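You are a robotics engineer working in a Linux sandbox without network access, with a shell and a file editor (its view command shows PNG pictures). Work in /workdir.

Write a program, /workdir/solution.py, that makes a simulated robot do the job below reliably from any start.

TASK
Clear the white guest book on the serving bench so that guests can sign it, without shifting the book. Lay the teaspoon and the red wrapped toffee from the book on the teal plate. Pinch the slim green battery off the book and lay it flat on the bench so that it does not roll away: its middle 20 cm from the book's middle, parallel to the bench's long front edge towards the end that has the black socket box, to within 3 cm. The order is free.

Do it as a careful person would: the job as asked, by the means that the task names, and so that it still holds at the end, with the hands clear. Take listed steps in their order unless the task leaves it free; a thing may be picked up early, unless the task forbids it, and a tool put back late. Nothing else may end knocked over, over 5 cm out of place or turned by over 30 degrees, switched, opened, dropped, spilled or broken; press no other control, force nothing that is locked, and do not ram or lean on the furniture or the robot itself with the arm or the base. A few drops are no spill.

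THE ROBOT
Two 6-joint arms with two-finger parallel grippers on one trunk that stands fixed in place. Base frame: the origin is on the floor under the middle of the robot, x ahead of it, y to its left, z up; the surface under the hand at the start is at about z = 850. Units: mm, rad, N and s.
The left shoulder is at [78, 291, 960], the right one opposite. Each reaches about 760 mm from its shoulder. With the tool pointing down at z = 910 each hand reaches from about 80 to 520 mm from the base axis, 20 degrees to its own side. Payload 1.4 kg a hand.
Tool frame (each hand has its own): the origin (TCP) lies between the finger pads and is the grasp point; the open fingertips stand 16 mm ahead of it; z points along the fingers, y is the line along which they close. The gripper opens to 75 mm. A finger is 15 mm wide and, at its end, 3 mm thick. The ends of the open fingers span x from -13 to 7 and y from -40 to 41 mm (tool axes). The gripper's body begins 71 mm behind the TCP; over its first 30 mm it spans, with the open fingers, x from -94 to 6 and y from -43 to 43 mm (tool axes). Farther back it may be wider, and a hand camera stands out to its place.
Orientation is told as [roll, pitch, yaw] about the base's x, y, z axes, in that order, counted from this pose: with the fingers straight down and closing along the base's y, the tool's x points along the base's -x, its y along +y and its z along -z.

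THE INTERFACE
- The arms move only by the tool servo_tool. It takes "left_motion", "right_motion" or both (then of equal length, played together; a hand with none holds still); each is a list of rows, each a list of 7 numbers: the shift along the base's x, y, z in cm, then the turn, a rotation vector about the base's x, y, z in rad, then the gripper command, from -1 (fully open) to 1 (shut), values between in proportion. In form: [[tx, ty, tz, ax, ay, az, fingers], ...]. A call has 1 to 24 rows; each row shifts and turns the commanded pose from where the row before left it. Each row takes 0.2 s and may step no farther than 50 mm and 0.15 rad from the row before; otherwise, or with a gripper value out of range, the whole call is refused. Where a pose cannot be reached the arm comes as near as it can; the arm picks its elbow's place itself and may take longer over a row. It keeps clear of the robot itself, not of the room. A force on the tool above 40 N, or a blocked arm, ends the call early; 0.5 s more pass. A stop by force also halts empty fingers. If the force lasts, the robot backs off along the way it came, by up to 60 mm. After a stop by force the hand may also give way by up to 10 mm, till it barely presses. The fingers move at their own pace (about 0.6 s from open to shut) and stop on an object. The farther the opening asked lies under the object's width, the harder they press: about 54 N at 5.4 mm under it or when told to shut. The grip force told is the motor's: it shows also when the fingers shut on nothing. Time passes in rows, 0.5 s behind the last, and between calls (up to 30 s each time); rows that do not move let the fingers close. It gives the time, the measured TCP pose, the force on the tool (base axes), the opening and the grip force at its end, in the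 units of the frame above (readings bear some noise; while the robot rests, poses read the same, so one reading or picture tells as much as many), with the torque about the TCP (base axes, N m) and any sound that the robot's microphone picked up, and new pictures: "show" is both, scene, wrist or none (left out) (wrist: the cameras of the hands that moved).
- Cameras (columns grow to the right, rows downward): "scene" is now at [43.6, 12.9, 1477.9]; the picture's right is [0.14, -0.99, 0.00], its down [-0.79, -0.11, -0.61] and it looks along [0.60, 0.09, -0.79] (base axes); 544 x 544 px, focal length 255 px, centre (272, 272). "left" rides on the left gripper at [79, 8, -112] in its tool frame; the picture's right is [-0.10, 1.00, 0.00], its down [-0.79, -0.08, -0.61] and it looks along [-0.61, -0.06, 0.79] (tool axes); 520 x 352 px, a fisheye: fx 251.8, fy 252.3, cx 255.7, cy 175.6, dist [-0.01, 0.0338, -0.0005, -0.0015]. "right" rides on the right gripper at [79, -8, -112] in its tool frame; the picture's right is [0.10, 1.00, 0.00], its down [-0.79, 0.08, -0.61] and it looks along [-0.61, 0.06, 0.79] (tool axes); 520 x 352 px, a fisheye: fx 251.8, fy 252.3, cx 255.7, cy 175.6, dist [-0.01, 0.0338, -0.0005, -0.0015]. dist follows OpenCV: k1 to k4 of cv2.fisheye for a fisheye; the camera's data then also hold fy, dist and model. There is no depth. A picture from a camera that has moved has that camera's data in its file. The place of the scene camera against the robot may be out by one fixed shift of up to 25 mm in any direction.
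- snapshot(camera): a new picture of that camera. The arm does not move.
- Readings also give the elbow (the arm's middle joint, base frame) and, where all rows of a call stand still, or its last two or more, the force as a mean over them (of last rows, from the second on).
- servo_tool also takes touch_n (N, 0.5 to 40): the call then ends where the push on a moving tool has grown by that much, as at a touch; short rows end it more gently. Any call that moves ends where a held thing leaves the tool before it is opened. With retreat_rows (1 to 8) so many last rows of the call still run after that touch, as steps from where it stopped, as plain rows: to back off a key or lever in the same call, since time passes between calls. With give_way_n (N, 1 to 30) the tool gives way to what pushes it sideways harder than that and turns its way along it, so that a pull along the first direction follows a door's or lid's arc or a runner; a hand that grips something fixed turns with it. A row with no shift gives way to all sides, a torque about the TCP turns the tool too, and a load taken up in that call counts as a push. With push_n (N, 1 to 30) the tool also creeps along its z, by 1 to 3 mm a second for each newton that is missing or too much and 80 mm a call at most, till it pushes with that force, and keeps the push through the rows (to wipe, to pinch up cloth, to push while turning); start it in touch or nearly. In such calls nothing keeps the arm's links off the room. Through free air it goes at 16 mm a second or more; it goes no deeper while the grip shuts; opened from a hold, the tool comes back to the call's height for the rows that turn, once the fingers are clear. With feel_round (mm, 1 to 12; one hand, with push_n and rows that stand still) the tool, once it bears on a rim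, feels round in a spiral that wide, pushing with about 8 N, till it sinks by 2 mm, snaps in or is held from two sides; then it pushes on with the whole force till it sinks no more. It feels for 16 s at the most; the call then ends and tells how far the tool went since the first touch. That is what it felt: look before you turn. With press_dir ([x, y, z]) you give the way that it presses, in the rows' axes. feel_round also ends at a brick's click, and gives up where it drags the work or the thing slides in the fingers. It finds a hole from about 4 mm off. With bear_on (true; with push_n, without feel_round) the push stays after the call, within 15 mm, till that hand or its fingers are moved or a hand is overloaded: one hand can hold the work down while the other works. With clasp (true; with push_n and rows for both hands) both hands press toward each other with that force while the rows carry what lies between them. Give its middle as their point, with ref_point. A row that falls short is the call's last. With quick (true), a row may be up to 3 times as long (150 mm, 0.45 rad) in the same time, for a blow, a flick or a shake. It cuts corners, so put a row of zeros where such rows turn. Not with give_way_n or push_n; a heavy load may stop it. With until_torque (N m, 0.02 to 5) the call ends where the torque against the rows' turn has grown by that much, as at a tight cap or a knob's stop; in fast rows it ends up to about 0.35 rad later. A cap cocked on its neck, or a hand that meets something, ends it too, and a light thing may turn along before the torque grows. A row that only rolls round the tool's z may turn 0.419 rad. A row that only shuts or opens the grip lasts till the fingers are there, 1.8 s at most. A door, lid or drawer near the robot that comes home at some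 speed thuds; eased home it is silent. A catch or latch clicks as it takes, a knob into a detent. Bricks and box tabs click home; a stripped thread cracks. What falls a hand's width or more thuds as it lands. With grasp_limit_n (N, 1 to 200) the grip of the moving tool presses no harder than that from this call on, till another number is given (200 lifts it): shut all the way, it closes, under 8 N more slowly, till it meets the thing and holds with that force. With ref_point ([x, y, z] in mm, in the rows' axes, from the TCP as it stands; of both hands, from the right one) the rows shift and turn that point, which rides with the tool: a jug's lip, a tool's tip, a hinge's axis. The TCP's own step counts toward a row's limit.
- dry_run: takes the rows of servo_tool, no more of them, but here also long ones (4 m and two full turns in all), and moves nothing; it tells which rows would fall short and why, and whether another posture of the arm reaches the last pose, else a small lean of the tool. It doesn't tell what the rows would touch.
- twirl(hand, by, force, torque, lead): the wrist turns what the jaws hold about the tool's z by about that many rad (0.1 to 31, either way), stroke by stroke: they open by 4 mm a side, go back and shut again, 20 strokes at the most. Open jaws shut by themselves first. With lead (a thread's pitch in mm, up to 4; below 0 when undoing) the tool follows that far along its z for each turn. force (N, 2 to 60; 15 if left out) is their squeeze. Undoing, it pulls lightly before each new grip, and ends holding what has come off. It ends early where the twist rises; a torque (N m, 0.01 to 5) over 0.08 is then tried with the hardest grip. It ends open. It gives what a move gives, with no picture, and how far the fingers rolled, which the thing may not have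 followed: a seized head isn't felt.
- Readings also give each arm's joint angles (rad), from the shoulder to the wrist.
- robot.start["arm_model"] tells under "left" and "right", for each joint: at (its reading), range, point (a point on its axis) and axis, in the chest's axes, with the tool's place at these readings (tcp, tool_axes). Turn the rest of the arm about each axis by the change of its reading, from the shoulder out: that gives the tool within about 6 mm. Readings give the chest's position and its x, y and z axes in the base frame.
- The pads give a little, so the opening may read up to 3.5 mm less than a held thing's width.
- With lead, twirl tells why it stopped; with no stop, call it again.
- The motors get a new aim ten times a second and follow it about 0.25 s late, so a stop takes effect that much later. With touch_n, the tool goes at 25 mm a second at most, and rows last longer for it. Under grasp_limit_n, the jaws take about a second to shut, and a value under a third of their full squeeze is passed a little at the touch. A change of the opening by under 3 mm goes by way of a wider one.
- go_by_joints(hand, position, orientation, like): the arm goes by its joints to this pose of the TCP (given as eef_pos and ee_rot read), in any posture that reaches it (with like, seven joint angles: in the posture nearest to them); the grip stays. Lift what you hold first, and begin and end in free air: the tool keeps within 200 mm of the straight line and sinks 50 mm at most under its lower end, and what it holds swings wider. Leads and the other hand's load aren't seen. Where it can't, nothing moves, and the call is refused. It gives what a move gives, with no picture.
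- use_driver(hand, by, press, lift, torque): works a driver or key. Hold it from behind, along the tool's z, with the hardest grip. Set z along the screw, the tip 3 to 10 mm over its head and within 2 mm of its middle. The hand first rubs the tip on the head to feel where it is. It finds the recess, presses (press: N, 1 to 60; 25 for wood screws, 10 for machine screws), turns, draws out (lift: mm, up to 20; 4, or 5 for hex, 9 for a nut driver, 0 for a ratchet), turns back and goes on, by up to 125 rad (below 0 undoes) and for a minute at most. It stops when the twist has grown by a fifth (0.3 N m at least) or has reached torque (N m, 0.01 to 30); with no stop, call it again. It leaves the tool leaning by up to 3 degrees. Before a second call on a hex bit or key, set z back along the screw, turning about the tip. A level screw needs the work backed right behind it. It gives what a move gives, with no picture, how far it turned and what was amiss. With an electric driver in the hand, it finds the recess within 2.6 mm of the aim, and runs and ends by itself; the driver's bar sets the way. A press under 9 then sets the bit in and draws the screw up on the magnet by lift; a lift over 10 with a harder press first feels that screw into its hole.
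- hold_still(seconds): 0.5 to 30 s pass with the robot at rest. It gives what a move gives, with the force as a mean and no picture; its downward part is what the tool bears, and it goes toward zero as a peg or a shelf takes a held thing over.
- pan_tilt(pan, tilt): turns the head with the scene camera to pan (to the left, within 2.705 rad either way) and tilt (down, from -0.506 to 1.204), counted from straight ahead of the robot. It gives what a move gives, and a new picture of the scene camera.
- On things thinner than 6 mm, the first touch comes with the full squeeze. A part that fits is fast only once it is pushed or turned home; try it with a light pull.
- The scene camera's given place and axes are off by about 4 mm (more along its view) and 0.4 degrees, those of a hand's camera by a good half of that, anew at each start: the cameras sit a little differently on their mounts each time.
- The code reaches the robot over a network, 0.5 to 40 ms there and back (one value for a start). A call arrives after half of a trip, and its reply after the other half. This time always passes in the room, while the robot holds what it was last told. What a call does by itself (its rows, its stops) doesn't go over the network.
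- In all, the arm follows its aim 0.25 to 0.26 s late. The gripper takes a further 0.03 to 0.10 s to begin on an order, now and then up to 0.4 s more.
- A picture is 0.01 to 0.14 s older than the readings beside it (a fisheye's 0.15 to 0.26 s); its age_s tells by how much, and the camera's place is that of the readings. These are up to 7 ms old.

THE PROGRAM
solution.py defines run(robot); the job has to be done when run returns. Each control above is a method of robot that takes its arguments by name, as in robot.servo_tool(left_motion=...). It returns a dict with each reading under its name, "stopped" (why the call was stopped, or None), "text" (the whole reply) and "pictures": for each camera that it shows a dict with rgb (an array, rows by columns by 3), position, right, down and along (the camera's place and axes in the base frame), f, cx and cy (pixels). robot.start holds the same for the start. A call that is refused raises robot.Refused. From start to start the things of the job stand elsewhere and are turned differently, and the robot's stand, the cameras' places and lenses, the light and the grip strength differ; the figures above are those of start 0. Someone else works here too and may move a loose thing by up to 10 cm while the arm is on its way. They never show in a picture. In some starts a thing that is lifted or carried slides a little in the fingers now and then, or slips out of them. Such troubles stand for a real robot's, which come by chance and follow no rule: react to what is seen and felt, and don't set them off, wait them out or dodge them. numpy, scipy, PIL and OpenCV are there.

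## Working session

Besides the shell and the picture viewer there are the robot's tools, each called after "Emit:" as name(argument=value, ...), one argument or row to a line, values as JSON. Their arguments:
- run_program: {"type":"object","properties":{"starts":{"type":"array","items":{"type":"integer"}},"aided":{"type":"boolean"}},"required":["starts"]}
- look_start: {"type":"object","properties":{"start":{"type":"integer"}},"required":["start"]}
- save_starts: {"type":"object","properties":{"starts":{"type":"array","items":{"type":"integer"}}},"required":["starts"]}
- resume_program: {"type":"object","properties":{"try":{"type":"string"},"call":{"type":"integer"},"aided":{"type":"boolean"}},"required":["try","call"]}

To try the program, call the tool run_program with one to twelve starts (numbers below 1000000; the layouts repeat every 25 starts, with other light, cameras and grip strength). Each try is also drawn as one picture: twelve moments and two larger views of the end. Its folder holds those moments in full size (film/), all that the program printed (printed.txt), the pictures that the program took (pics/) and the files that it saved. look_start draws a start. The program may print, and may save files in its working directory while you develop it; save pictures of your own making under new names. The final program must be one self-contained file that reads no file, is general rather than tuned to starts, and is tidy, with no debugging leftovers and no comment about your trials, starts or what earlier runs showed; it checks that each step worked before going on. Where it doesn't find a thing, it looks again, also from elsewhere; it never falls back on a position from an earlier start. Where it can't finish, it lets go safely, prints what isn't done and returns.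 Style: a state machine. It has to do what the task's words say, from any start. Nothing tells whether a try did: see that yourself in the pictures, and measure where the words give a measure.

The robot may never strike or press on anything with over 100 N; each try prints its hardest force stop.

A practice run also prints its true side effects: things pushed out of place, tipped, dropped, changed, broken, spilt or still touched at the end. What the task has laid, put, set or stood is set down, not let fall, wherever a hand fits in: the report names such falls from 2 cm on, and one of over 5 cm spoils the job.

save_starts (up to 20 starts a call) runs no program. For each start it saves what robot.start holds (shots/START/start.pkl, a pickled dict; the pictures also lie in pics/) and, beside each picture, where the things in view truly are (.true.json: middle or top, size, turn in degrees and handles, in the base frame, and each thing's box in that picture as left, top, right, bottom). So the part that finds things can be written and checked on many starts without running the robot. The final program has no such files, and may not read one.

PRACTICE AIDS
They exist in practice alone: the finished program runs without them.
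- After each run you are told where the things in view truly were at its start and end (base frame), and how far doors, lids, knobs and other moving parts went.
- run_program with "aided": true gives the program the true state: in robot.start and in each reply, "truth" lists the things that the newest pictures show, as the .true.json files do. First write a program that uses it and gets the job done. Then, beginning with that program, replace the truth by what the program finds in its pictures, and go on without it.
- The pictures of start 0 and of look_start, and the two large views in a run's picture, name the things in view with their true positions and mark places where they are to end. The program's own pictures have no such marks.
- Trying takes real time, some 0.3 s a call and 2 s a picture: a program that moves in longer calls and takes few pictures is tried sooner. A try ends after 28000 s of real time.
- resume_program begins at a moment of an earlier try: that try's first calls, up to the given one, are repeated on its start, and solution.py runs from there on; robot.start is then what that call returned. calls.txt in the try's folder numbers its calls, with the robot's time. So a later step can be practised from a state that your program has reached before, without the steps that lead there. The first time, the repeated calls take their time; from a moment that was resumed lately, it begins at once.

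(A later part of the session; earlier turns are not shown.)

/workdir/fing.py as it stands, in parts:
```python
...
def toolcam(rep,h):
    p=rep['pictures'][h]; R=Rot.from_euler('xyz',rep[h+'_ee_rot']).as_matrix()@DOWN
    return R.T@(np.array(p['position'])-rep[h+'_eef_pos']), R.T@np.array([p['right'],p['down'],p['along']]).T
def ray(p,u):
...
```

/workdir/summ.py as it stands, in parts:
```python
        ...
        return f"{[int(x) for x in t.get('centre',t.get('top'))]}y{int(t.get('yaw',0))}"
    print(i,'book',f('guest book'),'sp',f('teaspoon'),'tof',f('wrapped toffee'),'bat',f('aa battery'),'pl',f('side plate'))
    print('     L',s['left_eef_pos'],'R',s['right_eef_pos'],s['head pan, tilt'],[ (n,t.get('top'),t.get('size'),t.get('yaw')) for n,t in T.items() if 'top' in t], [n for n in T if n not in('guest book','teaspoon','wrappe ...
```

```bash
mkdir -p /workdir/src; cd /workdir/src; cat > a_head.py <<'E'
"""Clear the guest book: teaspoon and toffee onto the plate, battery onto the bench.

The head camera maps the bench. Each hand camera then finds its own true pose from the
outlines of book and plate, which takes out the sag and play of the arm, and guides the
pinch. Things are carried low and set down by touch. Units: mm, rad, N.
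"""
from dataclasses import dataclass

import cv2
import numpy as np
from scipy.ndimage import map_coordinates
from scipy.optimize import least_squares
from scipy.spatial.transform import Rotation

BENCH_Z = 850.0
BOOK_SIZE = np.array([155.0, 205.0])
BOOK_Z = BENCH_Z + 11
PLATE_RADIUS = 99.5
PLATE_FLAT_RADIUS = 68.0
PLATE_FLOOR_Z = BENCH_Z + 5
PLATE_RIM_Z = BENCH_Z + 20
BATTERY_OFFSET = 200.0
SOCKET_SIDE = -1        # the socket box is fixed at the bench's right end, seen from its front

FULL_GAP = 75.0
TOOL_DOWN = np.diag([-1.0, 1.0, -1.0])
UP = np.array([0.0, 0.0, 1.0])
# Sections of a finger from its tip back: tool z, least and greatest tool x, thickness.
FINGER = np.array([[16, -8, 7, 3], [-13, -26, 6.5, 9], [-50, -52, 6.5, 22], [-66, -66, 6.5, 27]])


@dataclass(frozen=True, eq=False)
class Kind:
    """A thing as a row of stations: place along it, half width, middle height, half height."""
    name: str
    stations: np.ndarray
    coloured_from: int      # the first station of the part that has the thing's colour
    pinches: tuple          # places along it to pinch at, the best first
    least_gap: float        # the fingers read less than this when they hold nothing


SPOON = Kind("teaspoon", np.array([
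    [-70, 2, 3, 1], [-66, 4.6, 2.5, 1], [-52, 4.7, 1.5, 1], [-19, 3, 7, 1], [12, 1.8, 12.5, 1],
    [21, 2.5, 12, 1.5], [26, 8.5, 8, 2.5], [35, 13, 6, 4], [46, 14.5, 5, 4.5], [58, 12, 5, 4],
    [66, 7, 6, 2.5], [70, 1, 7, 1]]), 0, (-19, -10, -28, 0), 1.2)
TOFFEE = Kind("toffee", np.array([
    [-15, 5, 6, 4], [-10, 2.5, 6, 2], [-8, 7.5, 6, 6], [8, 7.5, 6, 6], [10, 2.5, 6, 2],
    [15, 5, 6, 4]]), 0, (0, -4, 4), 4.0)
BATTERY = Kind("battery", np.array([
    [-25, 7.2, 7.2, 7.2], [-11, 7.2, 7.2, 7.2], [25, 7.2, 7.2, 7.2]]), 1,
    (0, -6, 6, -12, 12, -18, 18), 6.0)
KINDS = (BATTERY, SPOON, TOFFEE)


def heading(angle):
    return np.array([np.cos(angle), np.sin(angle)])


def turn2(angle):
    return np.array([[np.cos(angle), -np.sin(angle)], [np.sin(angle), np.cos(angle)]])


def wrap(angle, period=2 * np.pi):
    return (angle + period / 2) % period - period / 2


def rotation(vector):
    return cv2.Rodrigues(np.asarray(vector, float))[0]


def rotation_vector(matrix):
    return Rotation.from_matrix(matrix).as_rotvec()


def tool_axes(tilt, yaw):
    """Fingers closing level, leaning forward by tilt in the direction yaw."""
    return rotation(yaw * UP) @ rotation([0, -tilt, 0]) @ TOOL_DOWN


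def at_height(xy, z):
    xy = np.asarray(xy, float)
    return np.concatenate([xy, np.broadcast_to(z, xy.shape[:-1])[..., None]], -1)


def ramp(value, low, high):
    return np.clip((value - low) / (high - low), 0, 1)


def distance(a, b):
    return np.linalg.norm(np.subtract(a, b), axis=-1)


@dataclass
class Thing:
    kind: Kind
    xy: np.ndarray
    yaw: float
    z: float                # the height of what it lies on

    def point(self, along):
        return self.xy + np.multiply.outer(along, heading(self.yaw))


class Layout:
    """What is known of the bench top."""

    def __init__(self, book, book_yaw, plate):
        self.book, self.book_yaw, self.plate = book, book_yaw, plate
        self.edge_yaw = None        # the direction square to the front edge, into the bench
        self.edge_offset = None
        self.things = {}

    def outside_book(self, xy):
        """How far the points lie outside the book's outline; below 0 inside."""
        return (np.abs((xy - self.book) @ turn2(self.book_yaw)) - BOOK_SIZE / 2).max(-1)

    def behind_edge(self, xy):
        return xy @ heading(self.edge_yaw) - self.edge_offset

    def surface(self, xy):
        """The height of bench, book or plate at the points."""
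        radius = distance(xy, self.plate)
        dish = np.interp(radius, [PLATE_FLAT_RADIUS, PLATE_RADIUS], [PLATE_FLOOR_Z, PLATE_RIM_Z])
        rest = np.where(self.outside_book(xy) < 0, BOOK_Z, BENCH_Z)
        return np.where(radius < PLATE_RADIUS, dish, rest)

    def top(self, xy, leave_out):
        """The height of whatever stands at the points, but for the thing of one kind."""
        height = self.surface(xy)
        for thing in self.things.values():
            if thing.kind is not leave_out:
                along, wide, middle, high = thing.kind.stations.T
                local = (xy - thing.xy) @ turn2(thing.yaw)
                s = local[..., 0]
                inside = np.abs(local[..., 1]) < np.interp(s, along, wide, -1, -1)
                tall = thing.z + np.interp(s, along, middle + high)
                height = np.where(inside, np.maximum(height, tall), height)
        return height

    def battery_goal(self):
        return self.book + BATTERY_OFFSET * heading(self.edge_yaw + SOCKET_SIDE * np.pi / 2)

    def in_place(self, kind):
        thing = self.things.get(kind)
        if thing is None:
            return False
        if kind is BATTERY:
            return distance(thing.xy, self.battery_goal()) < 20
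        ends = thing.point(kind.stations[[0, -1], 0])
        return distance(ends, self.plate).max() < PLATE_RADIUS - 5


E
cat > b_see.py <<'E'
# ---------------------------------------------------------------- seeing

class View:
    """A picture whose camera pose can be corrected by a shift and a turn about a pivot."""

    def __init__(self, picture, pivot=None):
        self.picture = picture
        self.rgb = picture["rgb"].astype(np.float32)
        self.read_origin = np.array(picture["position"], float)
        self.read_axes = np.array([picture[k] for k in ("right", "down", "along")], float).T
        self.pivot = self.read_origin.copy() if pivot is None else pivot
        self.clear = np.ones(self.rgb.shape[:2], np.float32)
        self.correct(np.zeros(6))

    def correct(self, error):
        turn = rotation(error[3:6])
        self.origin = self.pivot + error[:3] + turn @ (self.read_origin - self.pivot)
        self.axes = turn @ self.read_axes

    def pixels(self, in_camera):
        pic = self.picture
        x, y, z = np.moveaxis(in_camera, -1, 0)
        if pic.get("model") == "fisheye":
            radius = np.hypot(x, y) + 1e-9
            angle = np.minimum(np.arctan2(radius, z), 1.5)
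            scale = angle * np.polyval([*pic["dist"][::-1], 1], angle ** 2) / radius
        else:
            scale = 1 / np.maximum(z, 1e-3)
        return np.stack([pic["cx"] - 0.5 + pic["f"] * scale * x,
                         pic["cy"] - 0.5 + pic.get("fy", pic["f"]) * scale * y], -1)

    def project(self, points):
        return self.pixels((points - self.origin) @ self.axes)


class HandView(View):
    """A hand camera's picture, with the gripper masked out."""

    def __init__(self, picture, tcp, tool, gap, mount_error):
        super().__init__(picture, tcp)
        self.read_origin += tool @ mount_error
        self.correct(np.zeros(6))
        self.mount = tool.T @ (self.read_origin - tcp)
        self.mount_axes = tool.T @ self.read_axes
        self.gap = gap
        rows, columns = np.indices(self.clear.shape)
        hidden = np.hypot(columns - picture["cx"], rows - picture["cy"]) > 1.04 * picture["f"]
        hidden = (hidden | (rows > picture["cy"] + 0.25 * picture["f"])).astype(np.uint8)
        for side in (-1, 1):
            fill_sections(hidden, self.tool_pixels(self.finger(side)))
        self.clear = 1 - cv2.dilate(hidden, np.ones((9, 9), np.uint8)).astype(np.float32)

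    def tool_pixels(self, points, shift=0):
        return self.pixels((points - self.mount - shift) @ self.mount_axes)

    def finger(self, side):
        return np.array([[[x, side * (self.gap / 2 + y), z] for x in (far, near) for y in (0, thick)]
                         for z, far, near, thick in FINGER])

    def mount_shift(self):
        """How far the camera sits from its assumed place, told by the fingertips, or None."""
        grey, zoom, tips, seen = self.rgb.mean(2), 4, [], []
        for side in (-1, 1):
            tip = np.array([FINGER[0, 2], side * self.gap / 2, FINGER[0, 0]])
            pixel = self.tool_pixels(tip)
            middle = np.round(pixel + [3 * side, 5])
            shape = np.zeros((21 * zoom, 21 * zoom), np.uint8)
            fill_sections(shape, (self.tool_pixels(self.finger(side)) - middle + 10.5) * zoom - 0.5)
            window = cv2.resize(cv2.getRectSubPix(grey, (37, 37), tuple(middle)), None,
                                fx=zoom, fy=zoom, interpolation=cv2.INTER_CUBIC)
            shape = cv2.GaussianBlur(1 - shape.astype(np.float32), (0, 0), zoom)
            _, match, _, place = cv2.minMaxLoc(cv2.matchTemplate(window, shape, cv2.TM_CCOEFF_NORMED))
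            if match < 0.9:
                return None
            tips.append(tip)
            seen.append(pixel + np.array(place) / zoom - 8)
        tips, seen = np.array(tips), np.array(seen)
        return least_squares(lambda shift: np.r_[(self.tool_pixels(tips, shift) - seen).ravel() / 0.4,
                                                 shift / 1.5], np.zeros(3)).x


def fill_sections(image, sections):
    """Draws the body spanned by each pair of neighbouring sections, given in pixels."""
    fixed = np.round(np.clip(sections, -4000, 4000) * 16).astype(np.int32)
    for first, second in zip(fixed, fixed[1:]):
        cv2.fillConvexPoly(image, cv2.convexHull(np.vstack([first, second])), 1, cv2.LINE_8, 4)


class Plan:
    """A picture redrawn as seen from straight above, on a level plane."""

    def __init__(self, view, middle, half_size, z, step):
        self.view, self.z, self.step = view, z, step
        self.corner = np.subtract(middle, half_size)
        counts = (2 * np.broadcast_to(half_size, 2) / step).astype(int) + 1
        self.xy = self.corner + step * np.stack(np.meshgrid(*map(np.arange, counts)), -1)
        pixels = view.project(at_height(self.xy, z)).astype(np.float32)
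        self.rgb = cv2.remap(view.rgb, pixels, None, cv2.INTER_LINEAR)
        self.clear = (cv2.remap(view.clear, pixels, None, cv2.INTER_LINEAR) > 0.99).astype(np.float32)

    def cells(self, points):
        """Where points of any height show in the plan."""
        rays = points - self.view.origin
        hits = self.view.origin + rays * (self.z - self.view.origin[2]) / np.minimum(rays[..., 2:], -1)
        return (hits[..., :2] - self.corner) / self.step

    def whiteness(self):
        red, green, blue = np.moveaxis(self.rgb + 5, -1, 0)
        return (ramp(blue / red, 0.68, 0.85) * ramp(green / red, 1.4, 1.25)
                * ramp(np.minimum(red, green), 55, 90))

    def tealness(self):
        red, green, blue = np.moveaxis(self.rgb + 5, -1, 0)
        return ramp(np.minimum(green, blue) / red, 1.25, 1.5) * ramp(green, 35, 60)

    def likeness(self, kind):
        """From 0 to 1, how far each cell stands out from its ground in a thing's colour."""
        red, green, blue = np.moveaxis(self.rgb, -1, 0)
        if kind is TOFFEE:
            return self.standing_out((red - green) / (red + green + 10), 0.55)
        if kind is BATTERY:
            other = np.maximum(red, blue)
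            return self.standing_out((green - other) / (green + other + 10), 0.2)
        bright = self.rgb.max(2)
        ground = -self.ground(-bright)
        dark = np.clip((ground - bright) / (0.7 * ground + 10), 0, 1)
        coloured = np.maximum(self.likeness(TOFFEE), self.likeness(BATTERY))
        return dark * ramp(coloured, 0.6, 0.35)

    def ground(self, feature):
        size = int(42 / self.step) | 1
        kernel = np.ones((size, size), np.uint8)
        smooth = cv2.blur(feature, (3, 3))
        lowest = cv2.erode(np.where(self.clear > 0, smooth, np.float32(1e3)), kernel)
        return np.minimum(cv2.dilate(np.where(lowest < 1e3, lowest, np.float32(-255)), kernel), 1)

    def standing_out(self, feature, pure):
        ground = self.ground(feature)
        return np.clip((feature - ground) / np.maximum(pure - ground, 0.6 * pure), 0, 1)

    def search(self, likeness, outline, yaws, rim, allowed=None):
        """The best place and yaw for a flat shape, filled and with an empty rim round it."""
        reach = int((np.abs(outline).max() * 1.3 + rim) / self.step)
        evidence = (likeness - 0.3) * self.clear
        rim_kernel = cv2.getStructuringElement(cv2.MORPH_ELLIPSE, (2 * int(rim / self.step) + 1,) * 2)
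        best = (-np.inf, None, None)
        for yaw in yaws:
            shape = np.zeros((2 * reach + 1,) * 2, np.uint8)
            fill_sections(shape, outline @ turn2(yaw).T / self.step + reach)
            around = cv2.dilate(shape, rim_kernel) - shape
            stamp = (shape / shape.sum() - around / around.sum()).astype(np.float32)
            score = cv2.filter2D(evidence, -1, stamp, borderType=cv2.BORDER_CONSTANT)
            if allowed is not None:
                score[~allowed] = -1
            _, peak, _, (column, row) = cv2.minMaxLoc(score)
            if peak > best[0]:
                best = (peak, self.xy[row, column].copy(), yaw)
        return best


BOOK_OUTLINE = np.array([[[-1, -1], [-1, 1]], [[1, -1], [1, 1]]]) * BOOK_SIZE / 2
CIRCLE = heading(np.linspace(0, 2 * np.pi, 72, endpoint=False)).T
PLATE_OUTLINE = PLATE_RADIUS * CIRCLE.reshape(2, -1, 2)


def landmark_edges(origin, book, book_yaw, plate):
    """Points on the outlines of book and plate as seen from origin, and their outward normals."""
    normals = np.repeat([[1, 0], [0, 1], [-1, 0], [0, -1]], 24, axis=0)
    spread = np.tile(np.linspace(-0.92, 0.92, 24), 4)[:, None]
    points = book + ((normals + spread * normals[:, ::-1]) * BOOK_SIZE / 2) @ turn2(book_yaw).T
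    normals = normals @ turn2(book_yaw).T
    side_shows = ((origin[:2] - points) * normals).sum(1) > 0
    return (np.vstack([at_height(points, np.where(side_shows, BENCH_Z, BOOK_Z)),
                       at_height(plate + PLATE_RADIUS * CIRCLE, PLATE_RIM_Z - 1)]),
            at_height(np.vstack([normals, CIRCLE]), 0))


def align(view, guess, spread):
    """Fits the outlines of book and plate to a picture.

    The unknowns are the camera's error (6), the book's place and yaw (3) and the plate's
    place (2), each held to its guess within its spread. Returns them, and on how many
    points of the book's outline and of the plate's the picture agrees.
    """
    blueness = np.where(view.clear > 0, view.rgb[..., 2] - view.rgb[..., 0], np.nan)

    def edges(state):
        view.correct(state)
        return landmark_edges(view.origin, state[6:8], state[8], state[9:])

    state = guess
    for reach in (14, 8, 4, 3) if isinstance(view, HandView) else (5, 3):
        points, normals = edges(state)
        pixels = view.project(points)
        tangent = view.project(points + np.cross(UP, normals)) - pixels
        outward = tangent[:, ::-1] * [1, -1] / (distance(tangent, 0)[:, None] + 1e-9)
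        outward *= np.sign(((view.project(points + normals) - pixels) * outward).sum(1))[:, None]
        steps = np.arange(-reach - 1.5, reach + 1.51, 0.25)
        samples = pixels[:, None] + steps[:, None] * outward[:, None]
        profile = map_coordinates(blueness, samples.T[::-1], order=1, cval=np.nan).T
        drop = np.nan_to_num(profile[:, :-12] - profile[:, 12:])
        strongest = drop.argmax(1)
        near_peak = np.abs(np.arange(drop.shape[1]) - strongest[:, None]) <= 6
        weight = np.maximum(drop - 0.7 * drop.max(1, keepdims=True), 0) * near_peak + 1e-9
        found = pixels + ((weight @ steps[6:-6]) / weight.sum(1))[:, None] * outward
        good = (drop.max(1) > 12) & np.isfinite(profile[:, 4 * reach - 8:4 * reach + 21]).all(1)

        def misses(change):
            points, _ = edges(guess + change * spread)
            return ((view.project(points) - found) * outward).sum(1)

        def residuals(change):
            scaled = misses(change)[good] / max(0.6, reach / 6)
            return np.r_[np.sign(scaled) * np.sqrt(np.log1p(scaled ** 2)), 0.7 * change]

        change = least_squares(residuals, (state - guess) / spread, max_nfev=25).x
        state = guess + change * spread
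    agrees = good & (np.abs(misses(change)) < 1.3)
    return state, agrees[:-len(CIRCLE)].sum(), agrees[-len(CIRCLE):].sum()


def body_sections(thing):
    along, wide, middle, high = thing.kind.stations[thing.kind.coloured_from:].T
    ring = CIRCLE[::6]
    across = np.multiply.outer(np.outer(wide, ring[:, 0]), heading(thing.yaw + np.pi / 2))
    return at_height(thing.point(along)[:, None] + across,
                     thing.z + middle[:, None] + np.outer(high, ring[:, 1]))


def fit_thing(view, layout, guess):
    """Moves a thing's model until it covers its image. Returns it with a score from 0 to 1."""
    kind = guess.kind
    length = kind.stations[-1, 0]
    plan = Plan(view, guess.xy, length + 45, guess.z + 6, 0.5 if isinstance(view, HandView) else 1.0)
    likeness = plan.likeness(kind)
    evidence = (likeness - 0.42) * plan.clear

    def placed(offset):
        return Thing(kind, guess.xy + turn2(guess.yaw) @ offset[:2], guess.yaw + offset[2] / length, guess.z)

    def covered(thing):
        mask = np.zeros(evidence.shape, np.uint8)
        fill_sections(mask, plan.cells(body_sections(thing)))
        return mask

    def merit(offset, image):
        mask = covered(placed(offset))
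        return cv2.mean(image, mask)[0] * cv2.countNonZero(mask)

    offset = np.zeros(3)
    moves = np.array([[1, 0, 0], [0, 1, 0], [0, 0, 1], [0, 0.6, 0.6], [0, 0.6, -0.6]])
    for stride in (4, 2, 1, 0.5, 0.25):
        image = cv2.GaussianBlur(evidence, (0, 0), max(stride, 0.5) / plan.step)
        best = merit(offset, image)
        for _ in range(6):
            trials = offset + stride * np.vstack([moves, -moves])
            merits = [merit(trial, image) for trial in trials]
            if max(merits) <= best:
                break
            best, offset = max(merits), trials[np.argmax(merits)]
    thing = placed(offset)
    mask = covered(thing)
    around = cv2.dilate(mask, np.ones((2 * int(7 / plan.step) + 1,) * 2, np.uint8)) - mask
    shown, shown_around = mask * plan.clear > 0, around * plan.clear > 0
    if shown.sum() < 0.4 * mask.sum() + 1 or not shown_around.any():
        return thing, 0.0
    if kind is BATTERY:
        thing = point_cap_backward(plan, thing, np.median(plan.rgb[shown_around], axis=0))
    return thing, likeness[shown].mean() - likeness[shown_around].mean()


def point_cap_backward(plan, battery, ground_colour):
    """The green part alone doesn't tell at which end the silver cap is: looks at both."""
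    cap_end, green_start, green_end = BATTERY.stations[:, 0]
    flipped = Thing(BATTERY, battery.point(green_start + green_end), battery.yaw + np.pi, battery.z)

    def contrast(thing):
        cap = at_height(thing.point(np.linspace(cap_end + 1, green_start - 4, 8)), thing.z + 10)
        cells = plan.cells(cap).astype(np.float32)[None]
        colours = cv2.remap(plan.rgb, cells, None, cv2.INTER_LINEAR)[0]
        shown = cv2.remap(plan.clear, cells, None, cv2.INTER_NEAREST)[0]
        return (distance(colours, ground_colour) * shown).mean()

    return max((battery, flipped), key=contrast)


def find_thing(view, layout, kind, middle, half_size):
    """Looks for a thing on the bench top within a window. Returns it or None."""
    plan = Plan(view, middle, half_size, BOOK_Z + 4, 2.0)
    along, wide = kind.stations[kind.coloured_from:, :2].T
    outline = np.stack([np.c_[along, -wide], np.c_[along, wide]], 1)
    yaws = np.linspace(0, 2 * np.pi, 60, endpoint=False) if kind is SPOON else np.arange(12) * np.pi / 12
    lies_on = np.maximum(plan.whiteness(), plan.tealness())
    lies_on = np.maximum(lies_on, (plan.rgb[..., 0] > plan.rgb[..., 2] + 15) & (plan.rgb[..., 1] > 45))
    shown = cv2.blur(plan.clear, (25, 25))
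    allowed = (cv2.blur(lies_on * plan.clear, (25, 25)) > 0.55 * shown) & (layout.behind_edge(plan.xy) > 0)
    score, xy, yaw = plan.search(plan.likeness(kind), outline, yaws, 8, allowed)
    if score < 0.12:
        return None
    thing = Thing(kind, xy, yaw, BOOK_Z)
    for _ in range(2):
        thing.z = float(layout.surface(thing.xy))
        thing, score = fit_thing(view, layout, thing)
        if abs(layout.surface(thing.xy) - thing.z) < 1.5:
            break
    thing.score = score
    return thing if score > 0.25 else None


def find_front_edge(view, layout):
    """The bench's front edge is the longest step from dark to bright in front of the book."""
    depths, spread = np.arange(-420.0, -BOOK_SIZE[0] / 2 - 8), np.linspace(-330, 330, 67)
    brightness = np.log(view.rgb[..., 1] + 10)
    grid = np.stack(np.meshgrid(depths, spread, indexing="ij"), -1)
    best = (0.2, None, None)
    for yaw in np.radians(np.arange(-30, 30.1, 0.5)):
        pixels = view.project(at_height(layout.book + grid @ turn2(yaw).T, BENCH_Z)).astype(np.float32)
        strip = cv2.remap(brightness, pixels, None, cv2.INTER_LINEAR)
        rise = np.minimum(strip[6:] - strip[:-6], 0.9).mean(1)
        if rise.max() > best[0]:
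            best = (rise.max(), yaw, layout.book @ heading(yaw) + depths[rise.argmax() + 3])
    return best[1:]


def map_bench(picture):
    """Finds book, plate, front edge and things in a head picture. Returns a Layout or None."""
    view = View(picture)
    plan = Plan(view, (520, 0), (300, 600), BOOK_Z, 3.0)
    book_score, book, yaw = plan.search(plan.whiteness(), BOOK_OUTLINE, np.radians(np.arange(-90, 90, 5)), 15)
    plate_score, plate, _ = plan.search(plan.tealness(), PLATE_OUTLINE, [0], 15)
    if min(book_score, plate_score) < 0.4:
        return None
    spread = np.array([0.01, 0.01, 12, 0.004, 0.004, 0.0001, 20, 20, 0.2, 20, 20])
    state, on_book, on_plate = align(view, np.r_[np.zeros(6), book, yaw, plate], spread)
    if on_book < 55 or on_plate < 40:
        return None
    layout = Layout(state[6:8], state[8], state[9:])
    layout.edge_yaw, layout.edge_offset = find_front_edge(view, layout)
    if layout.edge_yaw is None:
        return None
    middle = layout.book + (130 - layout.behind_edge(layout.book)) * heading(layout.edge_yaw)
    for kind in KINDS:
        thing = find_thing(view, layout, kind, middle, (210, 470))
        if thing:
            layout.things[kind] = thing
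    return layout


E
cd ..; cat > t_scene.py <<'E'
import json,pickle,time,numpy as np
exec(open('src/a_head.py').read()+open('src/b_see.py').read())
N={'teaspoon':'teaspoon','toffee':'wrapped toffee','battery':'aa battery'}
for i in range(40):
    s=pickle.load(open(f'shots/{i}/start.pkl','rb'))
    T={t['name']:t for c in ('scene','left','right') for t in json.load(open(f'shots/{i}/pics/000_{c}.true.json'))['things']}
    t0=time.time();L=map_bench(s['pictures']['scene'])
    if L is None: print(i,None); continue
    d=L.book-T['guest book']['centre'][:2]
    print(i,f'{time.time()-t0:.1f}s',d.round(0),np.degrees(L.book_yaw).round(1),'pl',(L.plate-d-T['side plate']['centre'][:2]).round(0),'edge',np.degrees(L.edge_yaw).round(1),round(L.edge_offset-d[0]-T['serving bench left end']['top'][0]),
      *[f"{k.name[:3]} {(t.xy-d-T[N[k.name]]['centre'][:2]).round(0)} {np.degrees(wrap(t.yaw)):.0f} {t.score:.2f}" for k,t in L.things.items() if N[k.name] in T])
E
python3 t_scene.py
```

```text
0 None
1 1.8s [-12.  -7.] 0.0 pl [ 0. -2.] edge 0.0 -140 bat [2. 0.] -1 0.57 tea [ 2. -1.] -0 0.69 tof [ 0. -1.] 0 0.56
2 2.0s [ 2. 15.] 0.1 pl [ 1. -2.] edge 0.0 -139 bat [3. 1.] -0 0.43 tea [ 2. -1.] 0 0.63 tof [-1. -0.] -1 0.44
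3 1.7s [ 2. 12.] -0.0 pl [-0. -1.] edge 0.5 -139 bat [ 3. -0.] -0 0.53 tea [ 3. -0.] 1 0.61 tof [-0. -1.] 177 0.55
4 1.8s [-19.  -8.] -0.5 pl [ 3. -2.] edge -0.5 -138 bat [1. 1.] -0 0.48 tea [ 3. -1.] -0 0.60 tof [ 0. -0.] 0 0.42
5 2.1s [-4. 18.] 0.0 pl [ 1. -2.] edge 0.0 -139 bat [1. 1.] -0 0.45 tea [ 3. -1.] 0 0.64 tof [ 0. -1.] 3 0.44
6 None
7 1.9s [ 2. 22.] 0.4 pl [-1. -2.] edge 0.5 -140 bat [ 1. -0.] 0 0.52 tea [ 3. -1.] 1 0.71 tof [-0.  0.] -5 0.55
8 1.8s [ -6. -12.] 0.3 pl [-0. -1.] edge 0.0 -140 tea [ 2. -0.] -0 0.63 tof [ 0. -1.] 0 0.53
9 1.6s [-2.  3.] -0.2 pl [ 2. -2.] edge 0.0 -387 tea [-146. -208.] -4 0.33
10 1.3s [ 3. -1.] 0.4 pl [-0. -3.] edge 0.5 -138 bat [-1.  1.] 0 0.43 tea [ 3. -1.] 1 0.66 tof [-1.  0.] 2 0.37
11 None
12 None
13 None
14 None
15 None
16 1.8s [ -9. -10.] 0.0 pl [ 2. -1.] edge 0.0 -139 bat [3. 0.] 0 0.46 tea [ 3. -0.] 0 0.71 tof [1. 0.] 178 0.41
17 1.8s [7. 0.] -0.7 pl [ 2. -2.] edge -0.5 -140 bat [0. 1.] -6 0.35 tea [ 4. -2.] -1 0.57 tof [-0. -1.] 176 0.39
18 1.9s [10. -1.] -0.6 pl [ 2. -2.] edge -0.5 -139 bat [-2.  0.] 1 0.55 tea [ 3. -1.] -0 0.67 tof [-1. -1.] -1 0.58
19 None
20 1.9s [-12.  14.] -0.7 pl [ 4. -2.] edge -0.5 -139 bat [-1.  1.] -0 0.49 tea [ 4. -1.] -0 0.70 tof [ 0. -1.] 2 0.44
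21 1.6s [ 8. -4.] -0.4 pl [ 2. -1.] edge 0.0 -140 bat [ 1. -0.] 0 0.51 tea [ 3. -0.] -0 0.68 tof [ 0. -0.] -2 0.56
22 1.9s [ 4. 10.] -0.0 pl [-2. -2.] edge 0.5 -142 bat [-1. -1.] -1 0.46 tea [ 1. -1.] 0 0.63 tof [-1. -1.] 177 0.38
23 1.9s [-3. 21.] -0.4 pl [ 3. -3.] edge 0.0 -139 bat [13.  1.] 179 0.34 tea [ 2. -1.] -0 0.60 tof [-0. -1.] 176 0.35
24 1.9s [ 6. 19.] -0.2 pl [ 0. -2.] edge 0.0 -139 tea [ 2. -1.] 0 0.64 tof [ 0. -1.] 8 0.39
25 None
26 1.9s [-6. 10.] -0.1 pl [ 1. -3.] edge 0.0 -139 bat [1. 1.] -0 0.34 tea [ 2. -1.] -0 0.58 tof [ 0. -0.] -8 0.30
27 None
28 2.0s [-16.  -4.] 0.0 pl [ 2. -3.] edge 0.0 -139 bat [4. 1.] 0 0.33 tea [ 4. -1.] 1 0.59
29 1.8s [-2. -7.] -0.2 pl [ 2. -2.] edge 0.0 -139 bat [0. 0.] -0 0.59 tea [ 3. -1.] -0 0.70 tof [ 0. -0.] 0 0.51
30 2.0s [ 4. -5.] -0.3 pl [ 2. -2.] edge 0.0 -140 bat [0. 0.] -1 0.37 tea [ 2. -1.] 0 0.65
31 None
32 None
33 None
34 1.6s [ 8. -3.] 0.2 pl [-2. -3.] edge 0.5 -142 tea [ 2. -1.] 0 0.53 tof [ 1. -1.] 171 0.28
35 1.8s [-17.  -2.] -0.2 pl [ 1. -2.] edge 0.0 -139 bat [2. 0.] 0 0.44 tea [ 2. -1.] -0 0.61 tof [ 0. -1.] 180 0.39
36 1.8s [11. -9.] -0.5 pl [ 3. -3.] edge -0.5 -140 bat [-2.  1.] 1 0.34 tea [ 4. -1.] -0 0.56 tof [ 2. -1.] 170 0.27
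37 1.5s [-7. -3.] -0.2 pl [ 1. -3.] edge 0.0 -139 bat [-1.  1.] -2 0.45 tea [ 2. -1.] -0 0.57 tof [ 0. -1.] -178 0.39
38 None
39 1.9s [ 7. -0.] -0.5 pl [ 2. -2.] edge 0.0 -140 bat [ 0. -1.] 1 0.28 tea [ 3. -1.] -0 0.57 tof [ 1. -1.] 3 0.34
```

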